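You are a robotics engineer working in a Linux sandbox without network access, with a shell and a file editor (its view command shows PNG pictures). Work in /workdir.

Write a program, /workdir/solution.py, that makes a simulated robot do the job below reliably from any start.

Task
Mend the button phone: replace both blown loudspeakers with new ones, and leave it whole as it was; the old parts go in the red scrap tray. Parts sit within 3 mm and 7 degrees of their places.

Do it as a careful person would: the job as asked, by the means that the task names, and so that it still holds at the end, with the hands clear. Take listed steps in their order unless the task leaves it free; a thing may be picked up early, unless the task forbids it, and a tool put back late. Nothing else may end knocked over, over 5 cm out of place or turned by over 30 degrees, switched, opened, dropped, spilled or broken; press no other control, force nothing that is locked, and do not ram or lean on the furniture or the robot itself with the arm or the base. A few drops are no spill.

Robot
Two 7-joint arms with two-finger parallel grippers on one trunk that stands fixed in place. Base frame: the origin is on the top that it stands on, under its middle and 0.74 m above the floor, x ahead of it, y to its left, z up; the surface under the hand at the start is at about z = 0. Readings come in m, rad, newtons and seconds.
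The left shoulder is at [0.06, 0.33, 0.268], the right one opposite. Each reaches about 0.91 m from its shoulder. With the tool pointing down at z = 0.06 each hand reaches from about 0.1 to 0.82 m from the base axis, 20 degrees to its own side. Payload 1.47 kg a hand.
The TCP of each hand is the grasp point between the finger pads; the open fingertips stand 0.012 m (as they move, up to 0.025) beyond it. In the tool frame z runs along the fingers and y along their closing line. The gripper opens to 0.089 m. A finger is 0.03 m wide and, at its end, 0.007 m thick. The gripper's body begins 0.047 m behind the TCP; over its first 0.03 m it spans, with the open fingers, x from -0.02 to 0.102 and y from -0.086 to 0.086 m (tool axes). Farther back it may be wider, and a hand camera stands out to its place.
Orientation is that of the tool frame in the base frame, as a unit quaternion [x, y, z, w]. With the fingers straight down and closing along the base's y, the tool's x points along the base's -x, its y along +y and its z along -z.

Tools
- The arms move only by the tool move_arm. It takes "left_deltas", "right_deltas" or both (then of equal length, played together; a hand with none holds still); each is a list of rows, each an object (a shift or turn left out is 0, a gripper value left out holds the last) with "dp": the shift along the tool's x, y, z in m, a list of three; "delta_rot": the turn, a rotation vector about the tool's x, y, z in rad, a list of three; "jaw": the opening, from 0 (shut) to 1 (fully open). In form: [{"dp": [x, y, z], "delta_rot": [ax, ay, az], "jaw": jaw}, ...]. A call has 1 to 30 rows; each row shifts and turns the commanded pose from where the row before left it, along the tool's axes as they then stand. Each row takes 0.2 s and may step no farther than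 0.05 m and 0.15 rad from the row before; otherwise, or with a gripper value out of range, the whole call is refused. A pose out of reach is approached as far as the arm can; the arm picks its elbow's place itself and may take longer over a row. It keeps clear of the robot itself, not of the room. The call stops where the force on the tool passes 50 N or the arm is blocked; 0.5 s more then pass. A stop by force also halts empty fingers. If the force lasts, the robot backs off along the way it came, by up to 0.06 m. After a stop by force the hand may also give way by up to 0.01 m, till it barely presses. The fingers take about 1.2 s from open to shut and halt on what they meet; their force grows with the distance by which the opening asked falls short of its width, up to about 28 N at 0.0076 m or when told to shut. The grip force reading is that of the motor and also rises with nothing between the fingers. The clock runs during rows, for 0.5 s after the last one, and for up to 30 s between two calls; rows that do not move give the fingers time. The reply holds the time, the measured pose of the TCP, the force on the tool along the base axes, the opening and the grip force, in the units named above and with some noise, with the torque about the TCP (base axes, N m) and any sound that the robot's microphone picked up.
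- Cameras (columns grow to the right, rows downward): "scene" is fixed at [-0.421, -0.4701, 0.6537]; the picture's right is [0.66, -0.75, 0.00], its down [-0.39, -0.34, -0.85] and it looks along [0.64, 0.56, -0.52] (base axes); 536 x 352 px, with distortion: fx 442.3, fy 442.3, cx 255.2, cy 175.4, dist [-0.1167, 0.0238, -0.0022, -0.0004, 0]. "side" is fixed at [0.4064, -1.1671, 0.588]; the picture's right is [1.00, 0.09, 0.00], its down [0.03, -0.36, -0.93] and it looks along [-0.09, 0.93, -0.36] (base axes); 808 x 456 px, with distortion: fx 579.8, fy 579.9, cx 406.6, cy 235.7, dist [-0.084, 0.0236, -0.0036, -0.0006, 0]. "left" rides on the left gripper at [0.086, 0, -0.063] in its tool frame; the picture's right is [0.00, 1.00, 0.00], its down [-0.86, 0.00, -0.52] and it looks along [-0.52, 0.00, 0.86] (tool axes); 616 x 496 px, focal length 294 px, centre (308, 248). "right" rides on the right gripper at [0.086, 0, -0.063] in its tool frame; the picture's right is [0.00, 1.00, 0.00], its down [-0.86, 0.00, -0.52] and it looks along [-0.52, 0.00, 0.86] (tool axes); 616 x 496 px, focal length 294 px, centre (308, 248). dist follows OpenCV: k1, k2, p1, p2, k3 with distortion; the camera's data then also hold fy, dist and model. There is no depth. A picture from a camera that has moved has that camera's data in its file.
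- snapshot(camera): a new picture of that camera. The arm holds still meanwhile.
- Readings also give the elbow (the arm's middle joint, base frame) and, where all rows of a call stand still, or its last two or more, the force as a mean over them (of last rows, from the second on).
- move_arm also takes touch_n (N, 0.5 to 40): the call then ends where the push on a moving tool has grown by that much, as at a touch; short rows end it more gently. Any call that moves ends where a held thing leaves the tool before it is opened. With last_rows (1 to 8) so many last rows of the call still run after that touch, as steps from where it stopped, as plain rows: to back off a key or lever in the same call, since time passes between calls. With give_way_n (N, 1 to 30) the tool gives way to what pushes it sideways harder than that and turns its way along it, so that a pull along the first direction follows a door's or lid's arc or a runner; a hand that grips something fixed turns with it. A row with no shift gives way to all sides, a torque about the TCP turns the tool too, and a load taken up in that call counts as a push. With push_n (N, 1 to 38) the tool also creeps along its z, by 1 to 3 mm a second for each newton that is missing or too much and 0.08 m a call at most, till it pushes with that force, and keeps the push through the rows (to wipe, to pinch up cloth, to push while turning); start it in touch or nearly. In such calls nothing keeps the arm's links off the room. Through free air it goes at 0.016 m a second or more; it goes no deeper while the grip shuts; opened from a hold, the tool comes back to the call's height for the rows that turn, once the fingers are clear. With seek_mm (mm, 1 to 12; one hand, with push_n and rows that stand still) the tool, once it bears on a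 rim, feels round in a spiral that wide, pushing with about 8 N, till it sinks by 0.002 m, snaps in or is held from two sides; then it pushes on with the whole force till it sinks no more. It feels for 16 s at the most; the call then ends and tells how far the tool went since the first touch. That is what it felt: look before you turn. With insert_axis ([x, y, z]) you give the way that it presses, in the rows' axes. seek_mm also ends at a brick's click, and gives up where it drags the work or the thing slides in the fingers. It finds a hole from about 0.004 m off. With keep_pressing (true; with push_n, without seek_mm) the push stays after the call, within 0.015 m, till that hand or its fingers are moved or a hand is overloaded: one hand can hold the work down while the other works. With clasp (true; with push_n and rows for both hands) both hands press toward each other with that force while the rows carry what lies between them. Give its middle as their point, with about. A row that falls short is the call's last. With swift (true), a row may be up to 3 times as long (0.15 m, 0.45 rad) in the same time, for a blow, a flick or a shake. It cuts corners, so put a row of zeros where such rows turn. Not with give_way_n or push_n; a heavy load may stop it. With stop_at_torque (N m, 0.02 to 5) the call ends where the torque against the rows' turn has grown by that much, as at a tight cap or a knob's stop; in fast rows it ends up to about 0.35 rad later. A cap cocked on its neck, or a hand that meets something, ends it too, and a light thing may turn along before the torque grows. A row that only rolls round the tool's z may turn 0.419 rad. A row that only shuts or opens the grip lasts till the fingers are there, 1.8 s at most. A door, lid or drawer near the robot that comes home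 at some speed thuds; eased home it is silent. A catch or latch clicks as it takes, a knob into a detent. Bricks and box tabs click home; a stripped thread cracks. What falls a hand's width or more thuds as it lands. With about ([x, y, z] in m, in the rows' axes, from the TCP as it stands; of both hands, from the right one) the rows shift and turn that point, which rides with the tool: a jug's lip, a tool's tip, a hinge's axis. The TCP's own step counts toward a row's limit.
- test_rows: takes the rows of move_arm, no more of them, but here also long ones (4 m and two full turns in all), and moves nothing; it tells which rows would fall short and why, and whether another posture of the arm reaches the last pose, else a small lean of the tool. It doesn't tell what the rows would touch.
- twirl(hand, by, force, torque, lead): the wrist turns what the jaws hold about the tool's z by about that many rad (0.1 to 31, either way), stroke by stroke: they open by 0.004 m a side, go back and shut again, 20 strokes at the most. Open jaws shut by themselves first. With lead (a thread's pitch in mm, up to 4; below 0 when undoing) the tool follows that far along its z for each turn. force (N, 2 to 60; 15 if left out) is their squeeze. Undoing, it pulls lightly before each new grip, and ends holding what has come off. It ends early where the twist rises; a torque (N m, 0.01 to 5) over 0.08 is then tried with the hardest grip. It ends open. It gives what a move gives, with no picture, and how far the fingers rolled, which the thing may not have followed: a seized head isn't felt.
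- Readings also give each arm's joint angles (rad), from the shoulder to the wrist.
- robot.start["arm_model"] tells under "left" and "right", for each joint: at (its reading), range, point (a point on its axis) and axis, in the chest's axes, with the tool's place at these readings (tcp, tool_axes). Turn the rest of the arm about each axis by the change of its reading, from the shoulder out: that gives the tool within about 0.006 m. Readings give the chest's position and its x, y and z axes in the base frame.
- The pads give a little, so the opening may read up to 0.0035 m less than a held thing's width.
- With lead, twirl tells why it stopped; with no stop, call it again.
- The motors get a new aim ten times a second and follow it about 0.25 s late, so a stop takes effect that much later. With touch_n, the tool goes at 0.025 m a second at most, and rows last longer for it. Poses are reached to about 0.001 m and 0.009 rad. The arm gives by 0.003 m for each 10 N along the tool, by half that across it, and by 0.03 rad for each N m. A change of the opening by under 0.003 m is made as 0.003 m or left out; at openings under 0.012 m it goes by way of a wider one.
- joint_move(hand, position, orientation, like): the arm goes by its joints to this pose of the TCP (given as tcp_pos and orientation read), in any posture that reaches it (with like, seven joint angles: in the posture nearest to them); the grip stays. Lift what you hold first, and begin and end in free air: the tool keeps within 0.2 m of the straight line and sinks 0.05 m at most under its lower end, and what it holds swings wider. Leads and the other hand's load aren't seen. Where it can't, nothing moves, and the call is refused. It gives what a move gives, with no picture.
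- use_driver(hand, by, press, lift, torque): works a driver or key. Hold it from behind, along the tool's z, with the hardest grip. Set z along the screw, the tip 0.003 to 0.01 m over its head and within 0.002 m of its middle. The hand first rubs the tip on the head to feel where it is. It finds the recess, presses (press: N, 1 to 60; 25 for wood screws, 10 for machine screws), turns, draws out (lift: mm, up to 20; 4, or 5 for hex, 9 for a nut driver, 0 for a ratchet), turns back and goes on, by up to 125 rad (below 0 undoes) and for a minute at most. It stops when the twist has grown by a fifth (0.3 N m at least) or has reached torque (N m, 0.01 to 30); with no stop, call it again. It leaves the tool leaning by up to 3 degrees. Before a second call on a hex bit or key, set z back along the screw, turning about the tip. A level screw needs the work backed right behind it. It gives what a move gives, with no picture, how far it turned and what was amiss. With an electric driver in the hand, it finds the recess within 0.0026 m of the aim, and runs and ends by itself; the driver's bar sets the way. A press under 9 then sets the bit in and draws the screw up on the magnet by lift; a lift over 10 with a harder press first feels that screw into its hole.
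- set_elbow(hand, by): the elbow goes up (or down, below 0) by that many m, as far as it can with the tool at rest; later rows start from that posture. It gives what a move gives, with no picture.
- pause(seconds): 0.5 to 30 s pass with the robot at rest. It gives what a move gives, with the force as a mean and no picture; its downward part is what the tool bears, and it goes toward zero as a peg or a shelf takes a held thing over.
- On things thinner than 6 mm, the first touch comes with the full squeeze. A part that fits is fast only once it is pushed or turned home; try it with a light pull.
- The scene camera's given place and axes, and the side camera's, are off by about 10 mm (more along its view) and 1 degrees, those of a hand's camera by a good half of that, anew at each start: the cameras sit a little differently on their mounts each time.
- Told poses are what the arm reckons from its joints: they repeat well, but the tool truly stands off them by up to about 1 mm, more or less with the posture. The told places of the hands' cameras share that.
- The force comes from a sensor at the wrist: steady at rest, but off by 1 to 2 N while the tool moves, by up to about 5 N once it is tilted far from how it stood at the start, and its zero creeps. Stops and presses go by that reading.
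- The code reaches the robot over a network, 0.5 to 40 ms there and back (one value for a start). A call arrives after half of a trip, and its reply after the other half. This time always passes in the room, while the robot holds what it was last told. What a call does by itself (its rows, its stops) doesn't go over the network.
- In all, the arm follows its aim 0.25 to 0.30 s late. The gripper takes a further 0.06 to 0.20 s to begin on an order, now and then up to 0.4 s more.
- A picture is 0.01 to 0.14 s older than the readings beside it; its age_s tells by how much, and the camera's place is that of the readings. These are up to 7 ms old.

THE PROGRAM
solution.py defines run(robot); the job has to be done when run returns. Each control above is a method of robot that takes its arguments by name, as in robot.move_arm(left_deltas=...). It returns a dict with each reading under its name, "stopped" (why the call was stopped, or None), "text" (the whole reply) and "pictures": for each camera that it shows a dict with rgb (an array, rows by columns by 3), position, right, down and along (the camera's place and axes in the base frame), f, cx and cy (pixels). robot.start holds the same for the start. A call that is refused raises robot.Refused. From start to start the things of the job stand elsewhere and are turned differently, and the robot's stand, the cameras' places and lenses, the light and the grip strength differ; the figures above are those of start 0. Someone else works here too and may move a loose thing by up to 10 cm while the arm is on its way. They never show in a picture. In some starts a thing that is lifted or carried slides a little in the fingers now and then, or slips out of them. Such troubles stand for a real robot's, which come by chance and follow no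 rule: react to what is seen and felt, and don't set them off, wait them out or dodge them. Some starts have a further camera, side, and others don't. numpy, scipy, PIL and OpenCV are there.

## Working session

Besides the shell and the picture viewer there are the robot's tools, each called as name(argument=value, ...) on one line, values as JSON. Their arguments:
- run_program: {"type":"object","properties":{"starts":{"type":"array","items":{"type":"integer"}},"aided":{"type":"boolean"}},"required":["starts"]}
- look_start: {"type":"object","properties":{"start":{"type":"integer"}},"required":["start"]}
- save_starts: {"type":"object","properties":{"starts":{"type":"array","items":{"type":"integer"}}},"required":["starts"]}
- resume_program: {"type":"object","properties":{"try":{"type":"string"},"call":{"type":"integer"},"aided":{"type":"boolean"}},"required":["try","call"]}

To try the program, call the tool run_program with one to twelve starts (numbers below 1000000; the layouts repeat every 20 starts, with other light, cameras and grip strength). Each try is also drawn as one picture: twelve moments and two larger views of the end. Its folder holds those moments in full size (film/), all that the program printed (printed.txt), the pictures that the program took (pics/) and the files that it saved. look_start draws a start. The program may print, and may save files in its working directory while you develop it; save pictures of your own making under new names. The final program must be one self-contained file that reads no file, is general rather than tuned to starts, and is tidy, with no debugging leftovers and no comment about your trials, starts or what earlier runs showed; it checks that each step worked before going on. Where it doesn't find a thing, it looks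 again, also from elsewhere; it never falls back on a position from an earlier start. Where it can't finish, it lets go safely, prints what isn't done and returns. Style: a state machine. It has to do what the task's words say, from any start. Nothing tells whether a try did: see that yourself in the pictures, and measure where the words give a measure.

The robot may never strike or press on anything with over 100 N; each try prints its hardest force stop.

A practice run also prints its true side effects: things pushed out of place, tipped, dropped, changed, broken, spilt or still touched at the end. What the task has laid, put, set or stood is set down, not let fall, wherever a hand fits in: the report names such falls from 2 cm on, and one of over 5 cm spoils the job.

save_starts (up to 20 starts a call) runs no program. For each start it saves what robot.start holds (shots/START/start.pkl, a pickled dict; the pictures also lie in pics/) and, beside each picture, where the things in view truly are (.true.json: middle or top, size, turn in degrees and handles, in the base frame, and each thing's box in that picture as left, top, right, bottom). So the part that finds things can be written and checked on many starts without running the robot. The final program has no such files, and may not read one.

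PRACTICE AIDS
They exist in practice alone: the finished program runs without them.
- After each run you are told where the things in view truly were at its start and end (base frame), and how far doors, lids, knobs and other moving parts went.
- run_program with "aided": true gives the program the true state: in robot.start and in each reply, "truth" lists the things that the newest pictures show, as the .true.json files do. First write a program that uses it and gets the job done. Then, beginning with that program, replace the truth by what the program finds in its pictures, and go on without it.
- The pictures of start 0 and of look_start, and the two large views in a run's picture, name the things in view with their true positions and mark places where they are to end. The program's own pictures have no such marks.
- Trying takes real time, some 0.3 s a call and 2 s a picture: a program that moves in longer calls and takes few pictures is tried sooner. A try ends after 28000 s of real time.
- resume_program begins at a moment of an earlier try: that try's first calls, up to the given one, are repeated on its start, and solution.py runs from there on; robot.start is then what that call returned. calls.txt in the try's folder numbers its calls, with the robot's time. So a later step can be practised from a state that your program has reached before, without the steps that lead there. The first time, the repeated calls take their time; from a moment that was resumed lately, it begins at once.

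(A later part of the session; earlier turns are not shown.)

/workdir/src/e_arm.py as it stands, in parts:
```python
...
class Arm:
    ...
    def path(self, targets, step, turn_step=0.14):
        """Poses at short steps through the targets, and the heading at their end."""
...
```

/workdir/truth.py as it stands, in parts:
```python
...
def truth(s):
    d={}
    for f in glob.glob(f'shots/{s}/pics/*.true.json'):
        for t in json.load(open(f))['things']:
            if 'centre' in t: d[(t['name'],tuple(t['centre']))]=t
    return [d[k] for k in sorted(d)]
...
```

```bash
cd /workdir; cat truth.py mont.py crop.py; cat e9.py; cat e10.py | head -80; ls runs/010_start0; cat shots/0/pics/000_scene.true.json | head -120
```

```text
import json,glob
def truth(s):
    d={}
    for f in glob.glob(f'shots/{s}/pics/*.true.json'):
        for t in json.load(open(f))['things']:
            if 'centre' in t: d[(t['name'],tuple(t['centre']))]=t
    return [d[k] for k in sorted(d)]
if __name__=='__main__':
    for s in range(20):
        print(s,' | '.join(f"{t['name'].split()[-1][:5]} {t['centre']} {t['yaw']:.0f}"+(f" tilt{t['tilt']}" if t['tilt'] else '') for t in truth(s) if 'cover' not in t['name']))
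import sys
from PIL import Image
# usage: mont.py out ncol scale rot files...
out,nc,sc,rot=sys.argv[1],int(sys.argv[2]),float(sys.argv[3]),int(sys.argv[4])
ims=[Image.open(f).convert('RGB') for f in sys.argv[5:]]
ims=[i.rotate(rot,expand=True).resize((int(i.width*sc),int(i.height*sc)),Image.LANCZOS) for i in ims]
w=max(i.width for i in ims);h=max(i.height for i in ims)
W=Image.new('RGB',(w*nc,h*((len(ims)+nc-1)//nc)))
for k,i in enumerate(ims):W.paste(i,(k%nc*w,k//nc*h))
W.save(out)
import sys
from PIL import Image
# crop.py out scale file x0 y0 x1 y1 [file ...] (coordinates in the picture turned by 180)
out,sc=sys.argv[1],float(sys.argv[2]); a=sys.argv[3:]
ims=[]
for i in range(0,len(a),5):
    im=Image.open(a[i]).convert('RGB').rotate(180).crop(tuple(map(int,a[i+1:i+5])))
    ims.append(im.resize((int(im.width*sc),int(im.height*sc)),Image.BICUBIC))
W=Image.new('RGB',(max(i.width for i in ims),sum(i.height for i in ims)));y=0
for i in ims: W.paste(i,(0,y));y+=i.height
W.save(out)
CAMERA_MOUNT=frame((0.086,0,-0.063),(0,-0.5439,0))@frame(turn=(0,0,np.pi/2))
class View:
    def __init__(s,*a): pass
def gaze(target,dist,heading,pitch):
    T=hand_pose((0,0,0),heading,(0,pitch,0)); C=T@CAMERA_MOUNT
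    return shifted(T,np.array(target)-C[:3,2]*dist-C[:3,3])
def run(robot):
    things={}
    def note(L):
        for t in L or []:
            if 'centre' in t: things[(t['name'],tuple(t['centre']))]=t
    note(robot.start['truth'])
    A={s:Arm(robot,s) for s in('left','right')}
    for s,y in(('right',-0.2),('left',0.2)):
        a=A[s]; a.move(at_height(a.aim,max(0.33,a.aim[2,3])))
    order=sorted(A,key=lambda s:abs(A[s].aim[1,3]))
    for s in order:
        a=A[s]; y=0.18 if s=='left' else -0.18
        try: a.move(gaze((0.29,y,0),0.41,np.pi,0.544))
        except Trouble as e: print(e,a.reading['text'])
    for s in order: TAG[0]='survey'; A[s].look()
    cov=[t for t in things.values() if 'back' in t['name']][0]
    c=np.array(cov['centre']); c[2]=0.046; yaw=np.radians(cov['yaw'])
    for s in A:
        a=A[s]; sg=1 if s=='left' else -1
        az=np.radians(40 if s!=('left' if c[1]>0 else 'right') and not(s=='left' and c[1]<-0.1) else 0)*sg
        p=SHOULDERS[s]+0.28*np.array([np.cos(az),np.sin(az)])
        a.move(hand_pose((*p,0.33),az+sg*2.0)); print(s,a.read('joint angles'))
    a=A['left' if c[1]>0 else 'right']
    hs=[h for h in (yaw,yaw+np.pi)]
    h0=min(hs,key=lambda h:abs(a.twist(hand_pose(c,h))))
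    a.move(hand_pose((*c[:2],0.3),h0))
    for dh,d,pitch in((0,0.15,0),(1.4,0.16,0),(-1.4,0.16,0),(0,0.16,0.6)):
        T=gaze(c,d,h0+dh,pitch)
        try:
            a.move(T,rest=1); TAG[0]='cal'; a.look()
        except Trouble as e: print(e,a.reading['text'])
        print(np.round(np.degrees(a.twist(T))),a.read('joint angles'),a.reading['t'])
    a.move(hand_pose((*c[:2],0.13),h0))
    for t in things.values():
        if 'new' in t['name']:
            p=np.array(t['centre'])
            ok=[(b.side,int(h),b.reaches(hand_pose((*p[:2],0.13),np.radians(h)),hand_pose((*p[:2],0.03),np.radians(h)))) for b in (a,) for h in range(-180,180,45)]
            print(p,[(h) for s,h,o in ok if o])
            hh=sorted([h for s,h,o in ok if o],key=lambda h:abs(wrap(np.radians(h)-h0)))
            if not hh: continue
            h=np.radians(hh[0])
            try:
                a.move(hand_pose((*p[:2],0.13),h))
                for pitch,d in((0.5,0.16),(0,0.14)):
                    a.move(gaze(p,d,h,pitch),rest=1); TAG[0]='spk'; a.look()
                a.move(hand_pose((*p[:2],0.13),h))
            except Trouble as e: print(e,[l for l in a.reading['text'].split('\n') if 'short' in l])
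CAMERA_MOUNT=frame((0.086,0,-0.063),(0,-0.5439,0))@frame(turn=(0,0,np.pi/2))
class View:
    def __init__(s,*a): pass
def jm(a,T):
    sg=1 if a.side=='left' else -1
    like=[-sg*a.azimuth(T),-0.3,0,2.1,0,1.3,sg*a.twist(T)]
    try:
        a.reading=a.robot.joint_move(hand=a.side,position=T[:3,3].tolist(),orientation=Rotation.from_matrix(T[:3,:3]).as_quat().tolist(),like=like)
        a.aim=T;a.heading=a.azimuth(T)+a.twist(T)
        print('jm',a.side,a.reading['t'],a.read('joint angles'),a.read('elbow'),np.round(gap(a.pose,T),4),a.reading['stopped'])
    except a.robot.Refused as e: print('refused',e)
def run(robot):
    A={s:Arm(robot,s) for s in('left','right')}
    for s,a in A.items():
        a.move(at_height(a.aim,0.37),opening=0.04)
    l,r=A['left'],A['right']
    jm(l,hand_pose((0.38,0.55,0.37),0.6))
    jm(r,hand_pose((0.38,-0.55,0.37),-0.6))
    for a,sg in((l,1),(r,-1)):
        jm(a,hand_pose((0.33,sg*0.05,0.33),-sg*0.8))
        a.move(hand_pose((0.3,sg*0.0,0.14),-sg*0.9)); print(a.read('joint angles'))
        if a is l: pts=[(x,y) for y in np.arange(0.24,-0.29,-0.04) for x in np.arange(0.02,0.23,0.04)]
        else: pts=[(0.077,-0.058),(0.047,0.096),(0.102,0.138),(0.177,0.205),(0.117,-0.017),(0.131,0.066),(0.13,-0.007),(0.138,-0.026),(0.153,0.15),(0.175,0.16)]
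        for k,p in enumerate(pts):
            s=''
            for h in range(-180,180,45):
                T=hand_pose((*p,0.028),np.radians(h))
                s+=str((h+180)//45) if a.reaches(hand_pose((0.3,p[1]/2,0.14),np.radians(h)),at_height(T,0.1),T) else '.'
            if a is l: print(('\ny=%5.2f '%p[1] if k%6==0 else '')+s,end=' ')
            else: print(p,s)
        print()
        a.move(at_height(a.aim,0.37)); jm(a,hand_pose((0.38,sg*0.55,0.37),0.6*sg))
calls.txt
film
film.png
pics
printed.txt
solution.py
v001.pkl
v002.pkl
v003.pkl
v004.pkl
v005.pkl
v006.pkl
v007.pkl
v008.pkl
{"time_s": 0.0, "things": [{"name": "new loudspeaker", "centre": [0.077, -0.058, 0.005], "size": [0.022, 0.022, 0.01], "yaw": 178.0, "tilt": 0, "foot_top_z": [0.0, 0.01], "box": [256, 270, 267, 281]}, {"name": "new loudspeaker", "centre": [0.397, 0.078, 0.005], "size": [0.022, 0.022, 0.01], "yaw": 174.0, "tilt": 0, "foot_top_z": [0.0, 0.01], "box": [296, 183, 304, 191]}, {"name": "button phone body", "centre": [0.275, 0.16, 0.024], "size": [0.142, 0.058, 0.015], "yaw": -90.0, "tilt": 0, "foot_top_z": [0.016, 0.031], "box": [219, 182, 274, 205]}, {"name": "green back cover", "centre": [0.275, 0.16, 0.038], "size": [0.142, 0.058, 0.015], "yaw": -90.0, "tilt": 0, "foot_top_z": [0.031, 0.046], "box": [219, 168, 275, 201]}, {"name": "red scrap tray", "top": [0.275, -0.225, 0.004], "size": [0.12, 0.09], "yaw": -90.0}, {"name": "spares board", "centre": [0.275, -0.06, 0.004], "size": [0.14, 0.1, 0.008], "yaw": -90.0, "tilt": 0, "foot_top_z": [0.0, 0.008], "box": [280, 208, 322, 252]}, {"name": "button phone leaflet", "centre": [0.638, 0.102, 0.133], "size": [0.42, 0.193, 0.265], "yaw": -96.0, "tilt": 0, "foot_top_z": [0.0, 0.265], "box": [269, 49, 410, 168]}, {"name": "red scrap tray", "centre":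 [0.275, -0.225, 0.013], "size": [0.13, 0.1, 0.025], "yaw": -90.0, "tilt": 0, "foot_top_z": [0.0, 0.025]}]}
```

```bash
cd /workdir; python truth.py; ls runs/00[2-9]*/pics | head -150; python mont.py tmp/m1.png 3 0.8 180 runs/010_start0/pics/*left*.png runs/010_start0/pics/*right*.png
```

```text
0 body [0.275, 0.16, 0.024] -90 | leafl [0.638, 0.102, 0.133] -96 | louds [0.077, -0.058, 0.005] 178 | louds [0.397, 0.078, 0.005] 174 | tray [0.275, -0.225, 0.013] -90 | board [0.275, -0.06, 0.004] -90
1 body [0.275, 0.16, 0.024] -90 | leafl [0.525, 0.102, 0.133] -94 | louds [0.327, -0.031, 0.013] 176 | louds [0.368, 0.085, 0.005] 137 | tray [0.275, -0.225, 0.013] -90 | board [0.273, -0.059, 0.004] -105
2 body [0.275, 0.16, 0.024] -90 | leafl [0.507, 0.29, 0.133] -86 | louds [0.177, 0.205, 0.005] -161 | louds [0.337, 0.189, 0.005] -98 | tray [0.275, -0.225, 0.013] -90 | board [0.275, -0.06, 0.004] -90
3 body [0.223, -0.117, 0.024] -45 | leafl [0.413, -0.024, 0.133] -42 | louds [0.119, -0.209, 0.005] 42 | louds [0.332, -0.394, 0.005] -124 | tray [0.495, -0.389, 0.013] -45 | board [0.378, -0.272, 0.004] -45
4 body [0.275, 0.16, 0.024] -90 | leafl [0.547, 0.257, 0.133] -88 | louds [0.207, -0.018, 0.013] -41 | louds [0.44, -0.016, 0.005] -156 | tray [0.275, -0.225, 0.013] -90 | board [0.2, -0.068, 0.004] -82
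5 body [0.275, 0.16, 0.024] -90 | leafl [0.644, 0.233, 0.133] -91 | louds [0.294, -0.106, 0.013] -173 | louds [0.403, 0.01, 0.011] -7 tilt46 | tray [0.275, -0.225, 0.013] -90 | board [0.348, -0.052, 0.004] -105
6 body [0.275, 0.16, 0.024] -90 | leafl [0.563, 0.054, 0.133] -97 | louds [0.226, 0.001, 0.009] 69 tilt30 | louds [0.39, 0.193, 0.005] -27 | tray [0.275, -0.225, 0.013] -90 | board [0.161, -0.053, 0.004] -117
7 body [0.275, 0.16, 0.024] -90 | leafl [0.616, 0.135, 0.133] -100 | louds [0.102, 0.138, 0.005] -169 | louds [0.192, 0.139, 0.005] -70 | tray [0.275, -0.225, 0.013] -90 | board [0.275, -0.06, 0.004] -90
8 body [0.275, 0.16, 0.024] -90 | leafl [0.597, 0.113, 0.133] -88 | louds [0.117, -0.017, 0.01] 176 tilt35 | louds [0.175, 0.051, 0.013] -42 | tray [0.275, -0.225, 0.013] -90 | board [0.185, -0.014, 0.004] -53
9 body [0.275, 0.16, 0.024] -90 | leafl [0.548, 0.24, 0.133] -73 | louds [0.153, 0.15, 0.005] -142 | louds [0.187, -0.095, 0.013] -140 | tray [0.275, -0.225, 0.013] -90 | board [0.175, -0.025, 0.004] -99
10 body [0.275, 0.16, 0.024] -90 | leafl [0.511, 0.062, 0.133] -97 | louds [0.151, 0.094, 0.005] 78 | louds [0.186, 0.137, 0.005] -75 | tray [0.275, -0.225, 0.013] -90 | board [0.275, -0.06, 0.004] -90
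11 body [0.275, 0.16, 0.024] -90 | leafl [0.605, 0.138, 0.133] -107 | louds [0.323, -0.024, 0.013] -29 | louds [0.356, 0.199, 0.005] 13 | tray [0.275, -0.225, 0.013] -90 | board [0.287, -0.063, 0.004] -90
12 body [0.275, 0.16, 0.024] -90 | leafl [0.516, 0.041, 0.133] -98 | louds [0.154, 0.052, 0.005] 47 | louds [0.361, 0.014, 0.005] 125 | tray [0.275, -0.225, 0.013] -90 | board [0.275, -0.06, 0.004] -90
13 body [0.225, 0.11, 0.024] -90 | leafl [0.501, 0.225, 0.133] -79 | louds [0.308, 0.01, 0.005] 41 | louds [0.391, -0.107, 0.005] 121 | tray [0.225, -0.275, 0.013] -90 | board [0.225, -0.11, 0.004] -90
14 body [0.275, 0.16, 0.024] -90 | leafl [0.629, 0.181, 0.133] -90 | louds [0.16, -0.091, 0.005] -159 | louds [0.423, -0.035, 0.009] -114 tilt27 | tray [0.275, -0.225, 0.013] -90 | board [0.345, -0.017, 0.004] -61
15 body [0.275, 0.16, 0.024] -90 | leafl [0.588, 0.273, 0.133] -89 | louds [0.13, -0.007, 0.013] -97 | louds [0.205, -0.085, 0.013] -148 | tray [0.275, -0.225, 0.013] -90 | board [0.172, -0.045, 0.004] -101
16 body [0.175, 0.16, 0.024] -90 | leafl [0.426, 0.297, 0.133] -89 | louds [0.333, 0.015, 0.01] -157 tilt33 | louds [0.353, -0.153, 0.005] 105 | tray [0.175, -0.225, 0.013] -90 | board [0.286, -0.017, 0.004] -60
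17 body [0.275, 0.16, 0.024] -90 | leafl [0.517, 0.091, 0.133] -98 | louds [0.131, 0.066, 0.005] -13 | louds [0.349, 0.124, 0.005] -175 | tray [0.275, -0.225, 0.013] -90 | board [0.275, -0.06, 0.004] -90
18 body [0.225, 0.16, 0.024] -90 | leafl [0.547, 0.143, 0.133] -104 | louds [0.047, 0.096, 0.005] 79 | louds [0.212, -0.064, 0.013] -59 | tray [0.225, -0.225, 0.013] -90 | board [0.247, -0.045, 0.004] -78
19 body [0.275, 0.16, 0.024] -90 | leafl [0.51, 0.07, 0.133] -89 | louds [0.138, -0.026, 0.005] -32 | louds [0.372, 0.121, 0.005] 83 | tray [0.275, -0.225, 0.013] -90 | board [0.275, -0.06, 0.004] -90
runs/002_start0/pics:
000_left.json
000_left.png
000_right.json
000_right.png
000_scene.json
000_scene.png
000_side.json
000_side.png
003_left.json
003_left.png
006_left.json
006_left.png
008_left.json
008_left.png
010_left.json
010_left.png
012_left.json
012_left.png
016_left.json
016_left.png
018_left.json
018_left.png
021_left.json
021_left.png

runs/003_start0/pics:
000_left.json
000_left.png
000_right.json
000_right.png
000_scene.json
000_scene.png
000_side.json
000_side.png
052_left.json
052_left.png

runs/004_start0/pics:
056_left.json
056_left.png
068_left.json
068_left.png
071_right.json
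071_right.png
079_left.json
079_left.png
082_left.json
082_left.png
084_left.json
084_left.png
086_left.json
086_left.png
090_left.json
090_left.png

runs/005_start0/pics:
096_left.json
096_left.png
104_left.json
104_left.png
112_left.json
112_left.png
115_left.json
115_left.png
120_left.json
120_left.png
130_left.json
130_left.png

runs/006_start0/pics:
140_left.json
140_left.png
142_left.json
142_left.png
144_left.json
144_left.png
149_left.json
149_left.png
155_left.json
155_left.png
157_left.json
157_left.png
167_left.json
167_left.png
169_left.json
169_left.png
174_left.json
174_left.png
177_left.json
177_left.png
187_left.json
187_left.png

runs/007_start0/pics:
000_left.json
000_left.png
000_right.json
000_right.png
000_scene.json
000_scene.png
000_side.json
000_side.png

runs/008_start0/pics:
241_left.json
241_left.png
247_left.json
247_left.png
305_left.json
305_left.png
309_left.json
309_left.png

runs/009_start0/pics:
324_left.json
324_left.png
331_left.json
331_left.png
377_left.json
377_left.png
383_left.json
383_left.png
435_left.json
435_left.png
```

View /workdir/tmp/m1.png

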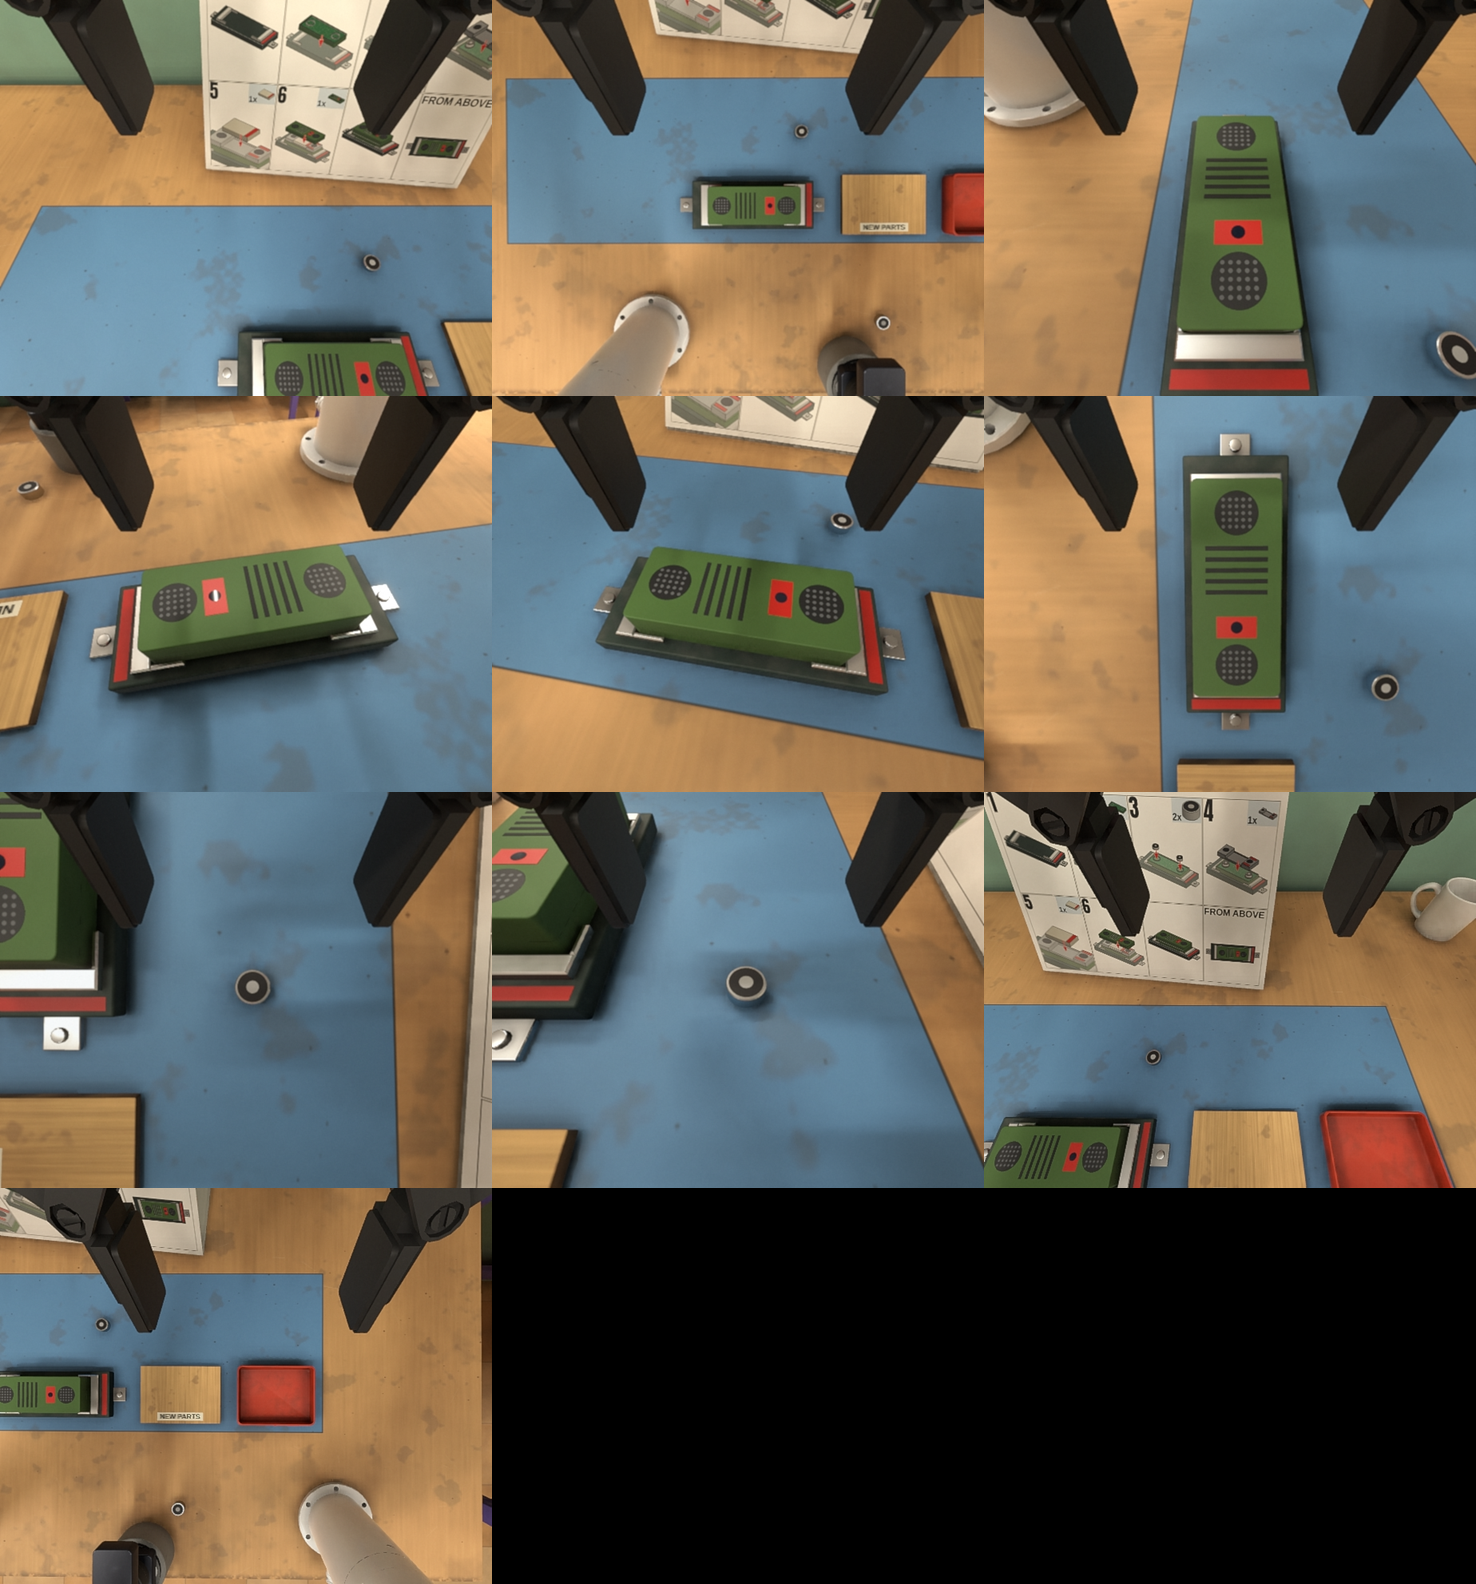

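```bash
cd /workdir; python mont.py tmp/m2.png 4 0.7 180 runs/004_start0/pics/*left.png runs/005_start0/pics/*left.png;  python mont.py tmp/m3.png 4 0.7 180 runs/006_start0/pics/*left.png runs/008_start0/pics/*left.png
```

```text
(no output)
```

View /workdir/tmp/m2.png

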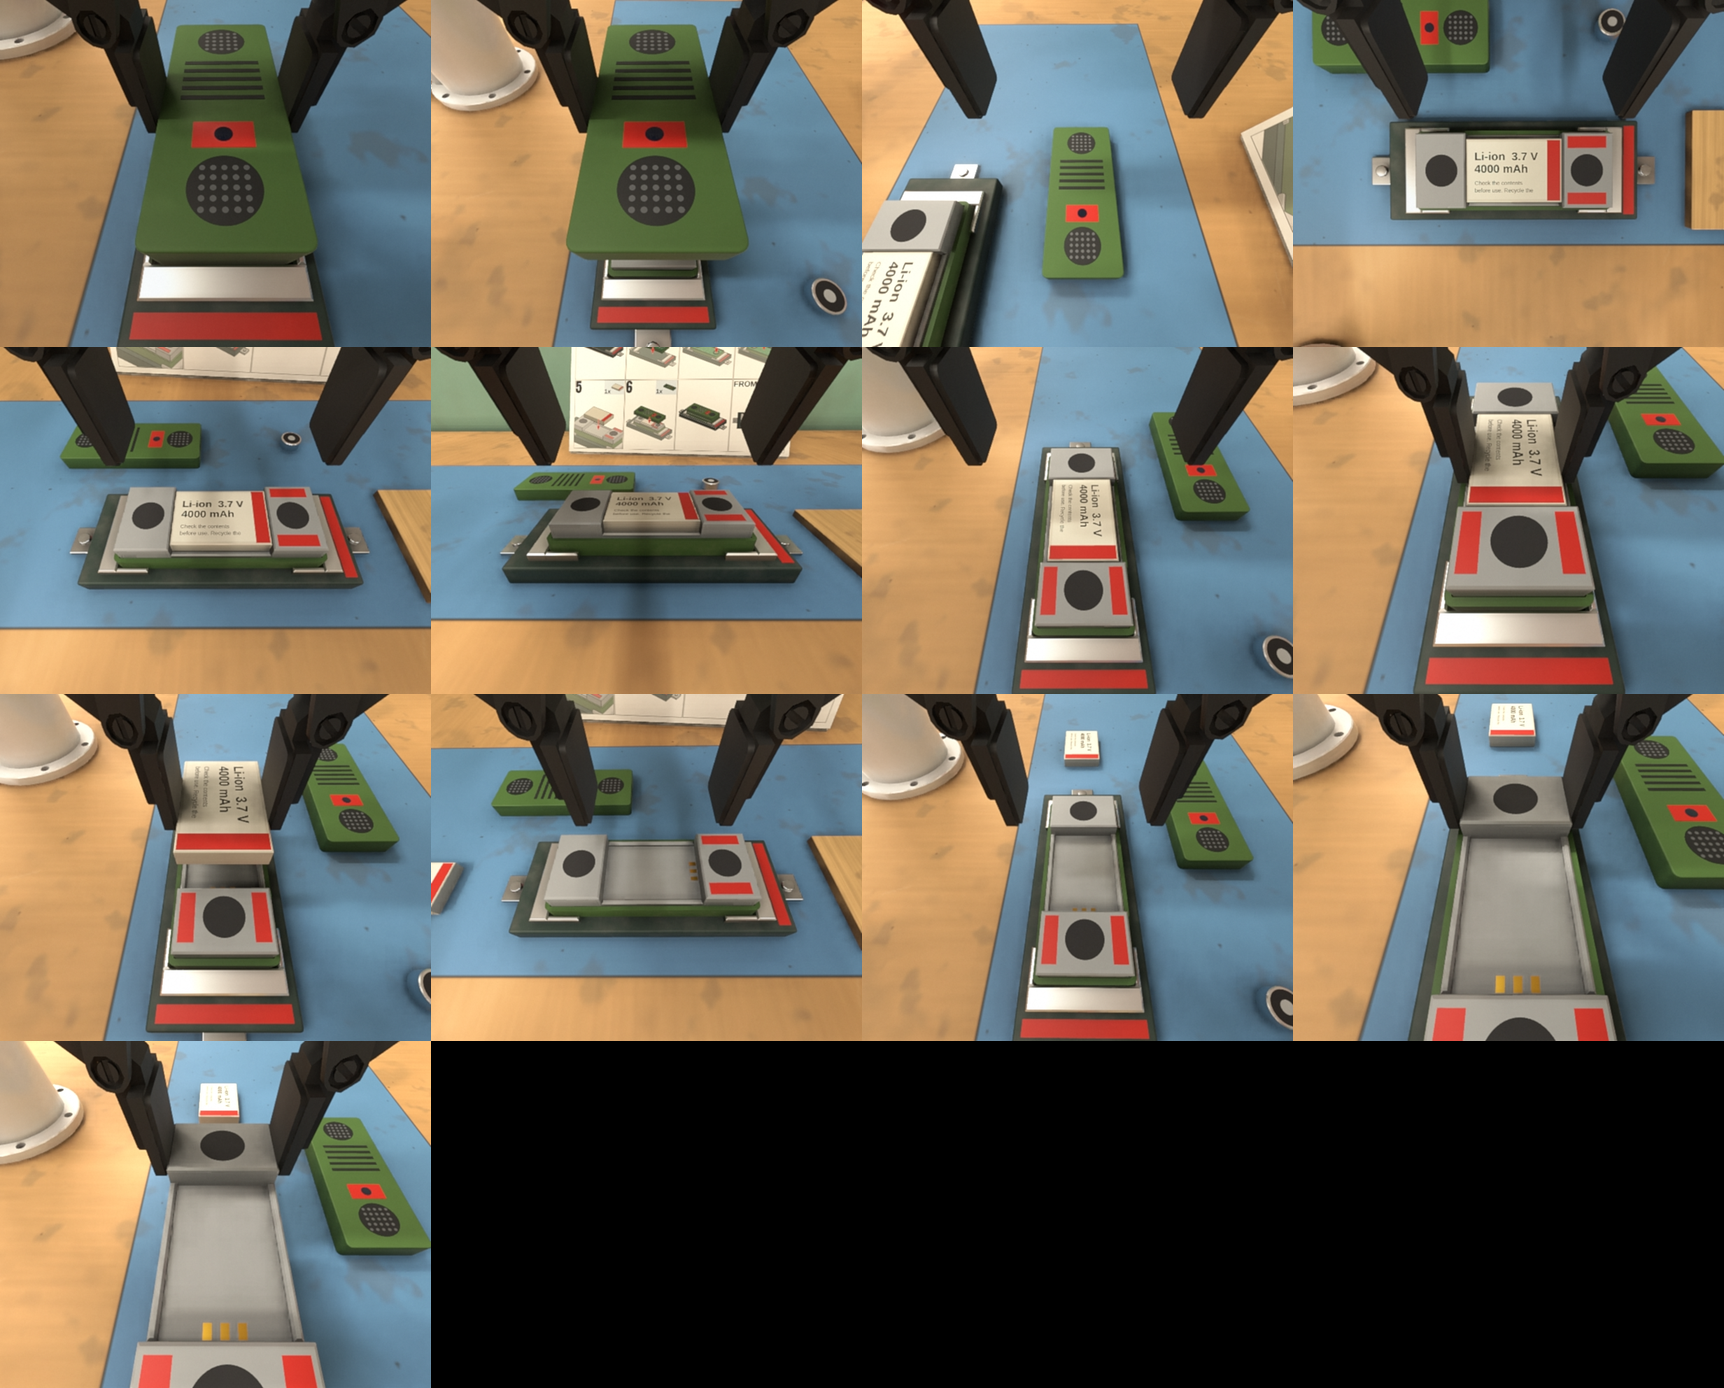

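View /workdir/tmp/m3.png

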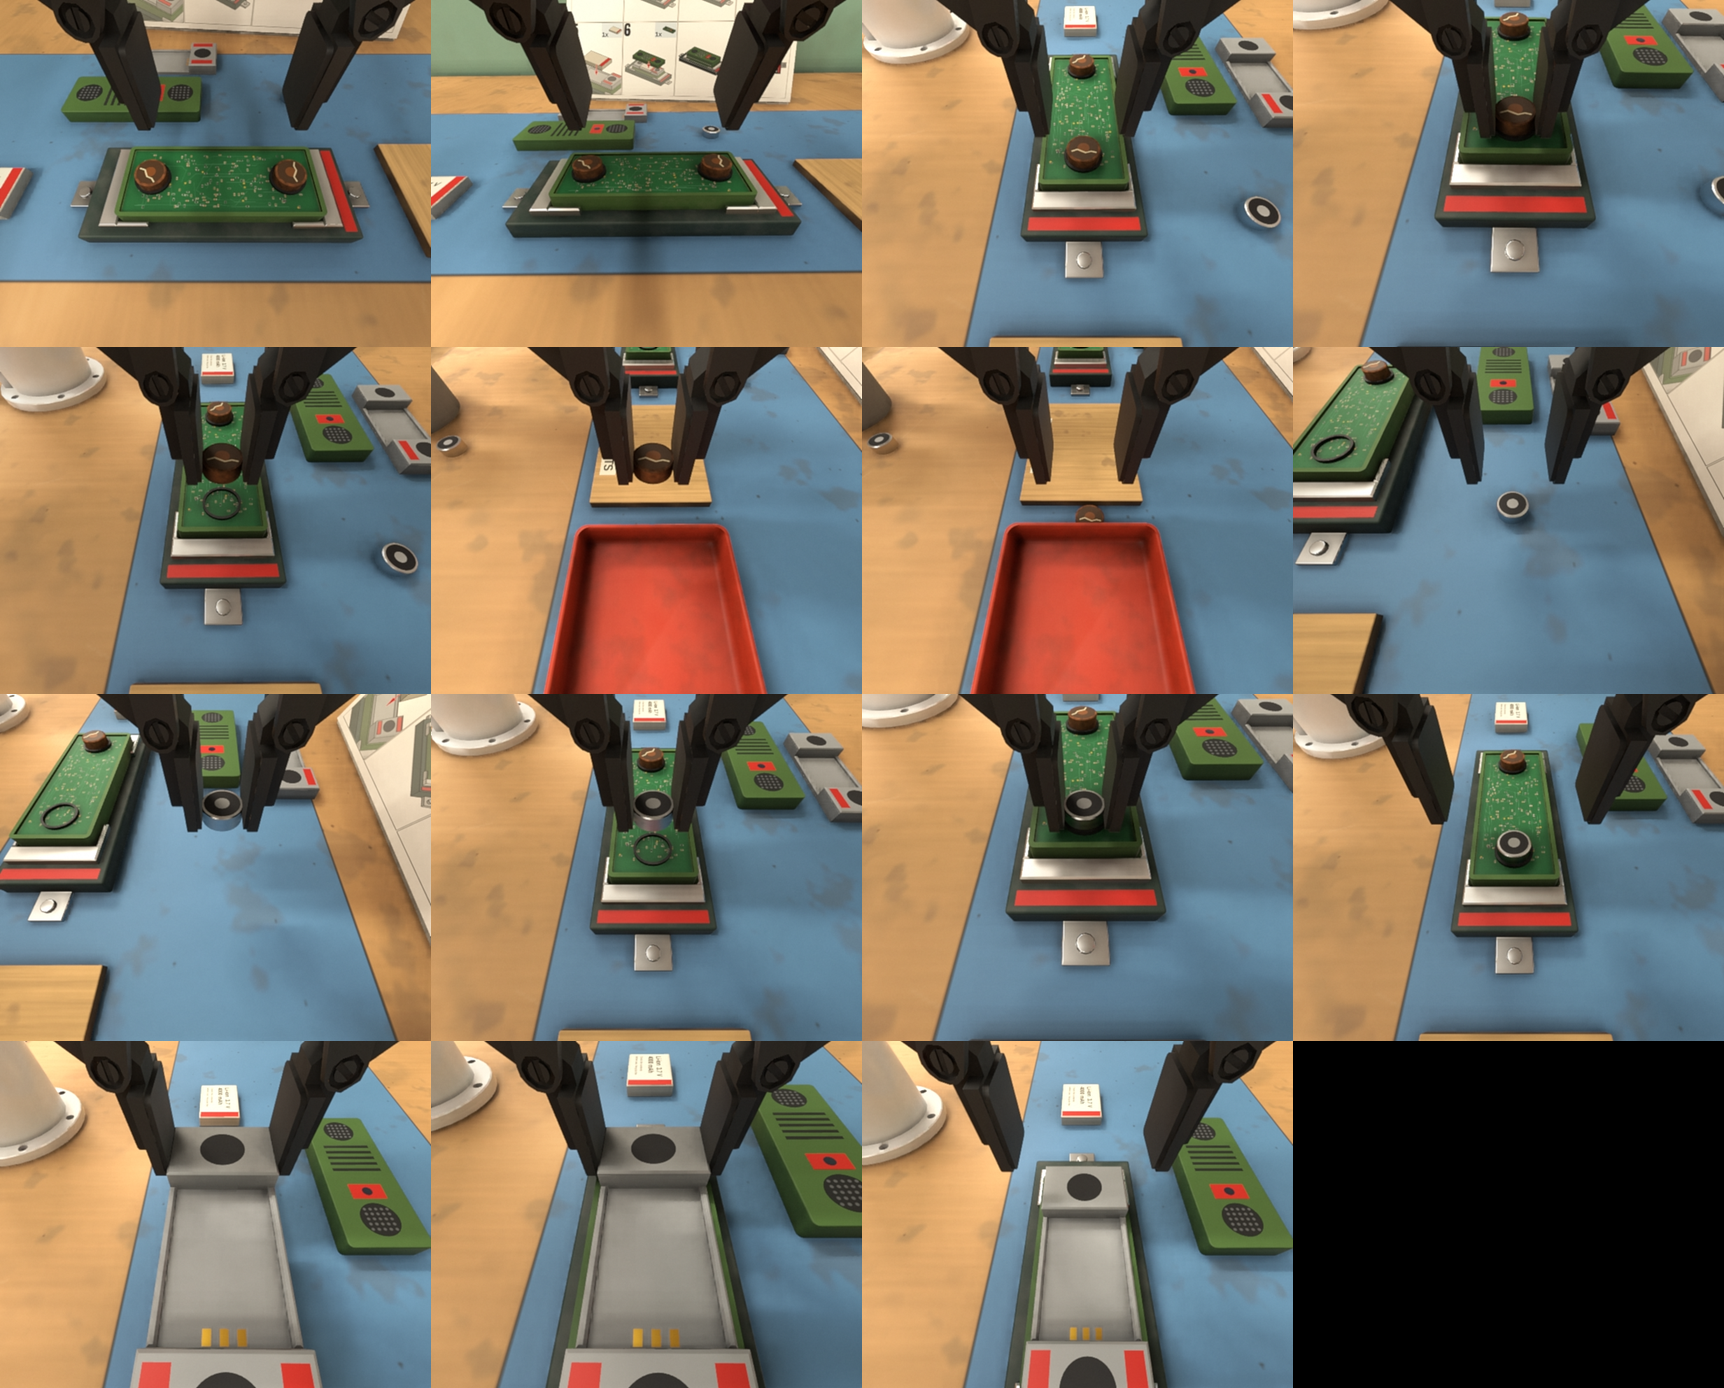

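```bash
cd /workdir; cat > tmp/colstat.py <<'E'
import numpy as np,cv2,json,glob
from PIL import Image
for s in range(20):
    out=[]
    for c in('left','right'):
        im=np.array(Image.open(f'shots/{s}/pics/000_{c}.png').convert('RGB')).astype(float)
        r,g,b=im.transpose(2,0,1)
        m=(b>r*1.25)&(b>g)&(b>60)
        w=(r>b*1.4)&(g>b*1.15)&(r<g*1.6)&(r>80)
        red=(r>g*2)&(r>90)
        f=lambda m:np.median(im[m],0).astype(int).tolist() if m.sum()>30 else None
        n=(im-cv2.GaussianBlur(im,(0,0),1.5))[m].std() if m.sum() else 0
        n=1.48*np.median(np.abs((im-cv2.GaussianBlur(im,(0,0),1.5))[m])) if m.sum() else 0
        out.append(f'{f(m)} {f(w)} {f(red)} n{n:.1f}')
    print(s,' | '.join(out))
E
python tmp/colstat.py; python - <<'E'
import sys; sys.path.insert(0,'/workdir')
import os; os.chdir('/workdir')
from truth import truth
print({(t['name'],tuple(t['size'])) for s in range(20) for t in truth(s)})
E
python mont.py tmp/m1.png 5 0.55 180 shots/{0..19}/pics/000_left.png
```

```text
0 [110, 148, 171] [192, 142, 86] [166, 57, 47] n0.7 | [86, 116, 137] [164, 121, 74] [170, 65, 47] n0.8
1 [91, 128, 162] [183, 143, 95] [175, 61, 54] n1.9 | [98, 127, 151] [181, 129, 80] [183, 71, 54] n1.7
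2 [82, 113, 141] [171, 131, 86] [123, 51, 44] n1.7 | [91, 123, 150] [148, 107, 67] [144, 53, 47] n1.0
3 [85, 109, 132] [195, 146, 97] [151, 57, 45] n1.9 | [79, 106, 133] [186, 141, 95] [143, 50, 36] n1.3
4 [71, 91, 109] [130, 91, 55] [130, 40, 32] n0.7 | [84, 109, 130] [147, 104, 64] [163, 65, 50] n1.4
5 [115, 150, 185] [190, 138, 90] [150, 55, 47] n1.3 | [102, 133, 161] [180, 129, 83] [144, 56, 48] n1.0
6 [78, 109, 139] [137, 103, 68] [140, 51, 46] n1.6 | [74, 105, 138] [152, 118, 80] [157, 65, 55] n2.0
7 [74, 98, 118] [151, 108, 67] [113, 41, 33] n1.0 | [74, 96, 113] [122, 85, 51] [123, 45, 33] n1.2
8 [89, 111, 140] [172, 119, 78] [189, 53, 46] n0.9 | [91, 120, 152] [174, 124, 83] [177, 68, 55] n2.2
9 [65, 93, 118] [116, 89, 58] [122, 42, 37] n1.0 | [73, 108, 143] [124, 100, 69] [141, 59, 49] n2.1
10 [72, 98, 115] [149, 109, 65] [121, 38, 31] n1.2 | [65, 89, 106] [116, 83, 51] [116, 45, 34] n0.7
11 [77, 105, 128] [160, 119, 76] [171, 48, 40] n1.0 | [72, 96, 119] [126, 89, 56] [139, 51, 39] n2.0
12 [69, 101, 135] [123, 95, 65] [125, 43, 41] n1.7 | [63, 85, 108] [121, 86, 55] [112, 39, 35] n2.1
13 [95, 132, 168] [167, 127, 86] [154, 54, 50] n2.4 | [111, 157, 197] [218, 171, 116] [231, 101, 85] n1.7
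14 [82, 117, 142] [137, 106, 66] [144, 51, 45] n2.2 | [92, 126, 152] [165, 122, 77] [175, 66, 50] n1.5
15 [82, 109, 132] [148, 107, 67] [147, 49, 41] n1.1 | [71, 93, 113] [126, 89, 55] [135, 53, 41] n1.5
16 [73, 98, 121] [153, 113, 72] [124, 47, 39] n1.0 | [79, 109, 137] [144, 108, 71] [125, 48, 43] n1.1
17 [93, 126, 155] [158, 117, 76] [163, 54, 46] n2.1 | [94, 132, 163] [160, 123, 79] [171, 73, 58] n1.8
18 [87, 121, 149] [158, 120, 78] [120, 45, 38] n0.7 | [86, 106, 126] [156, 111, 69] [116, 43, 36] n0.6
19 [97, 127, 157] [163, 116, 76] [182, 58, 50] n0.9 | [63, 87, 111] [122, 90, 59] [131, 50, 40] n2.0
{('button phone leaflet', (0.42, 0.193, 0.265)), ('new loudspeaker', (0.022, 0.022, 0.01)), ('button phone body', (0.142, 0.058, 0.015)), ('green back cover', (0.142, 0.058, 0.015)), ('spares board', (0.14, 0.1, 0.008)), ('red scrap tray', (0.13, 0.1, 0.025))}
```

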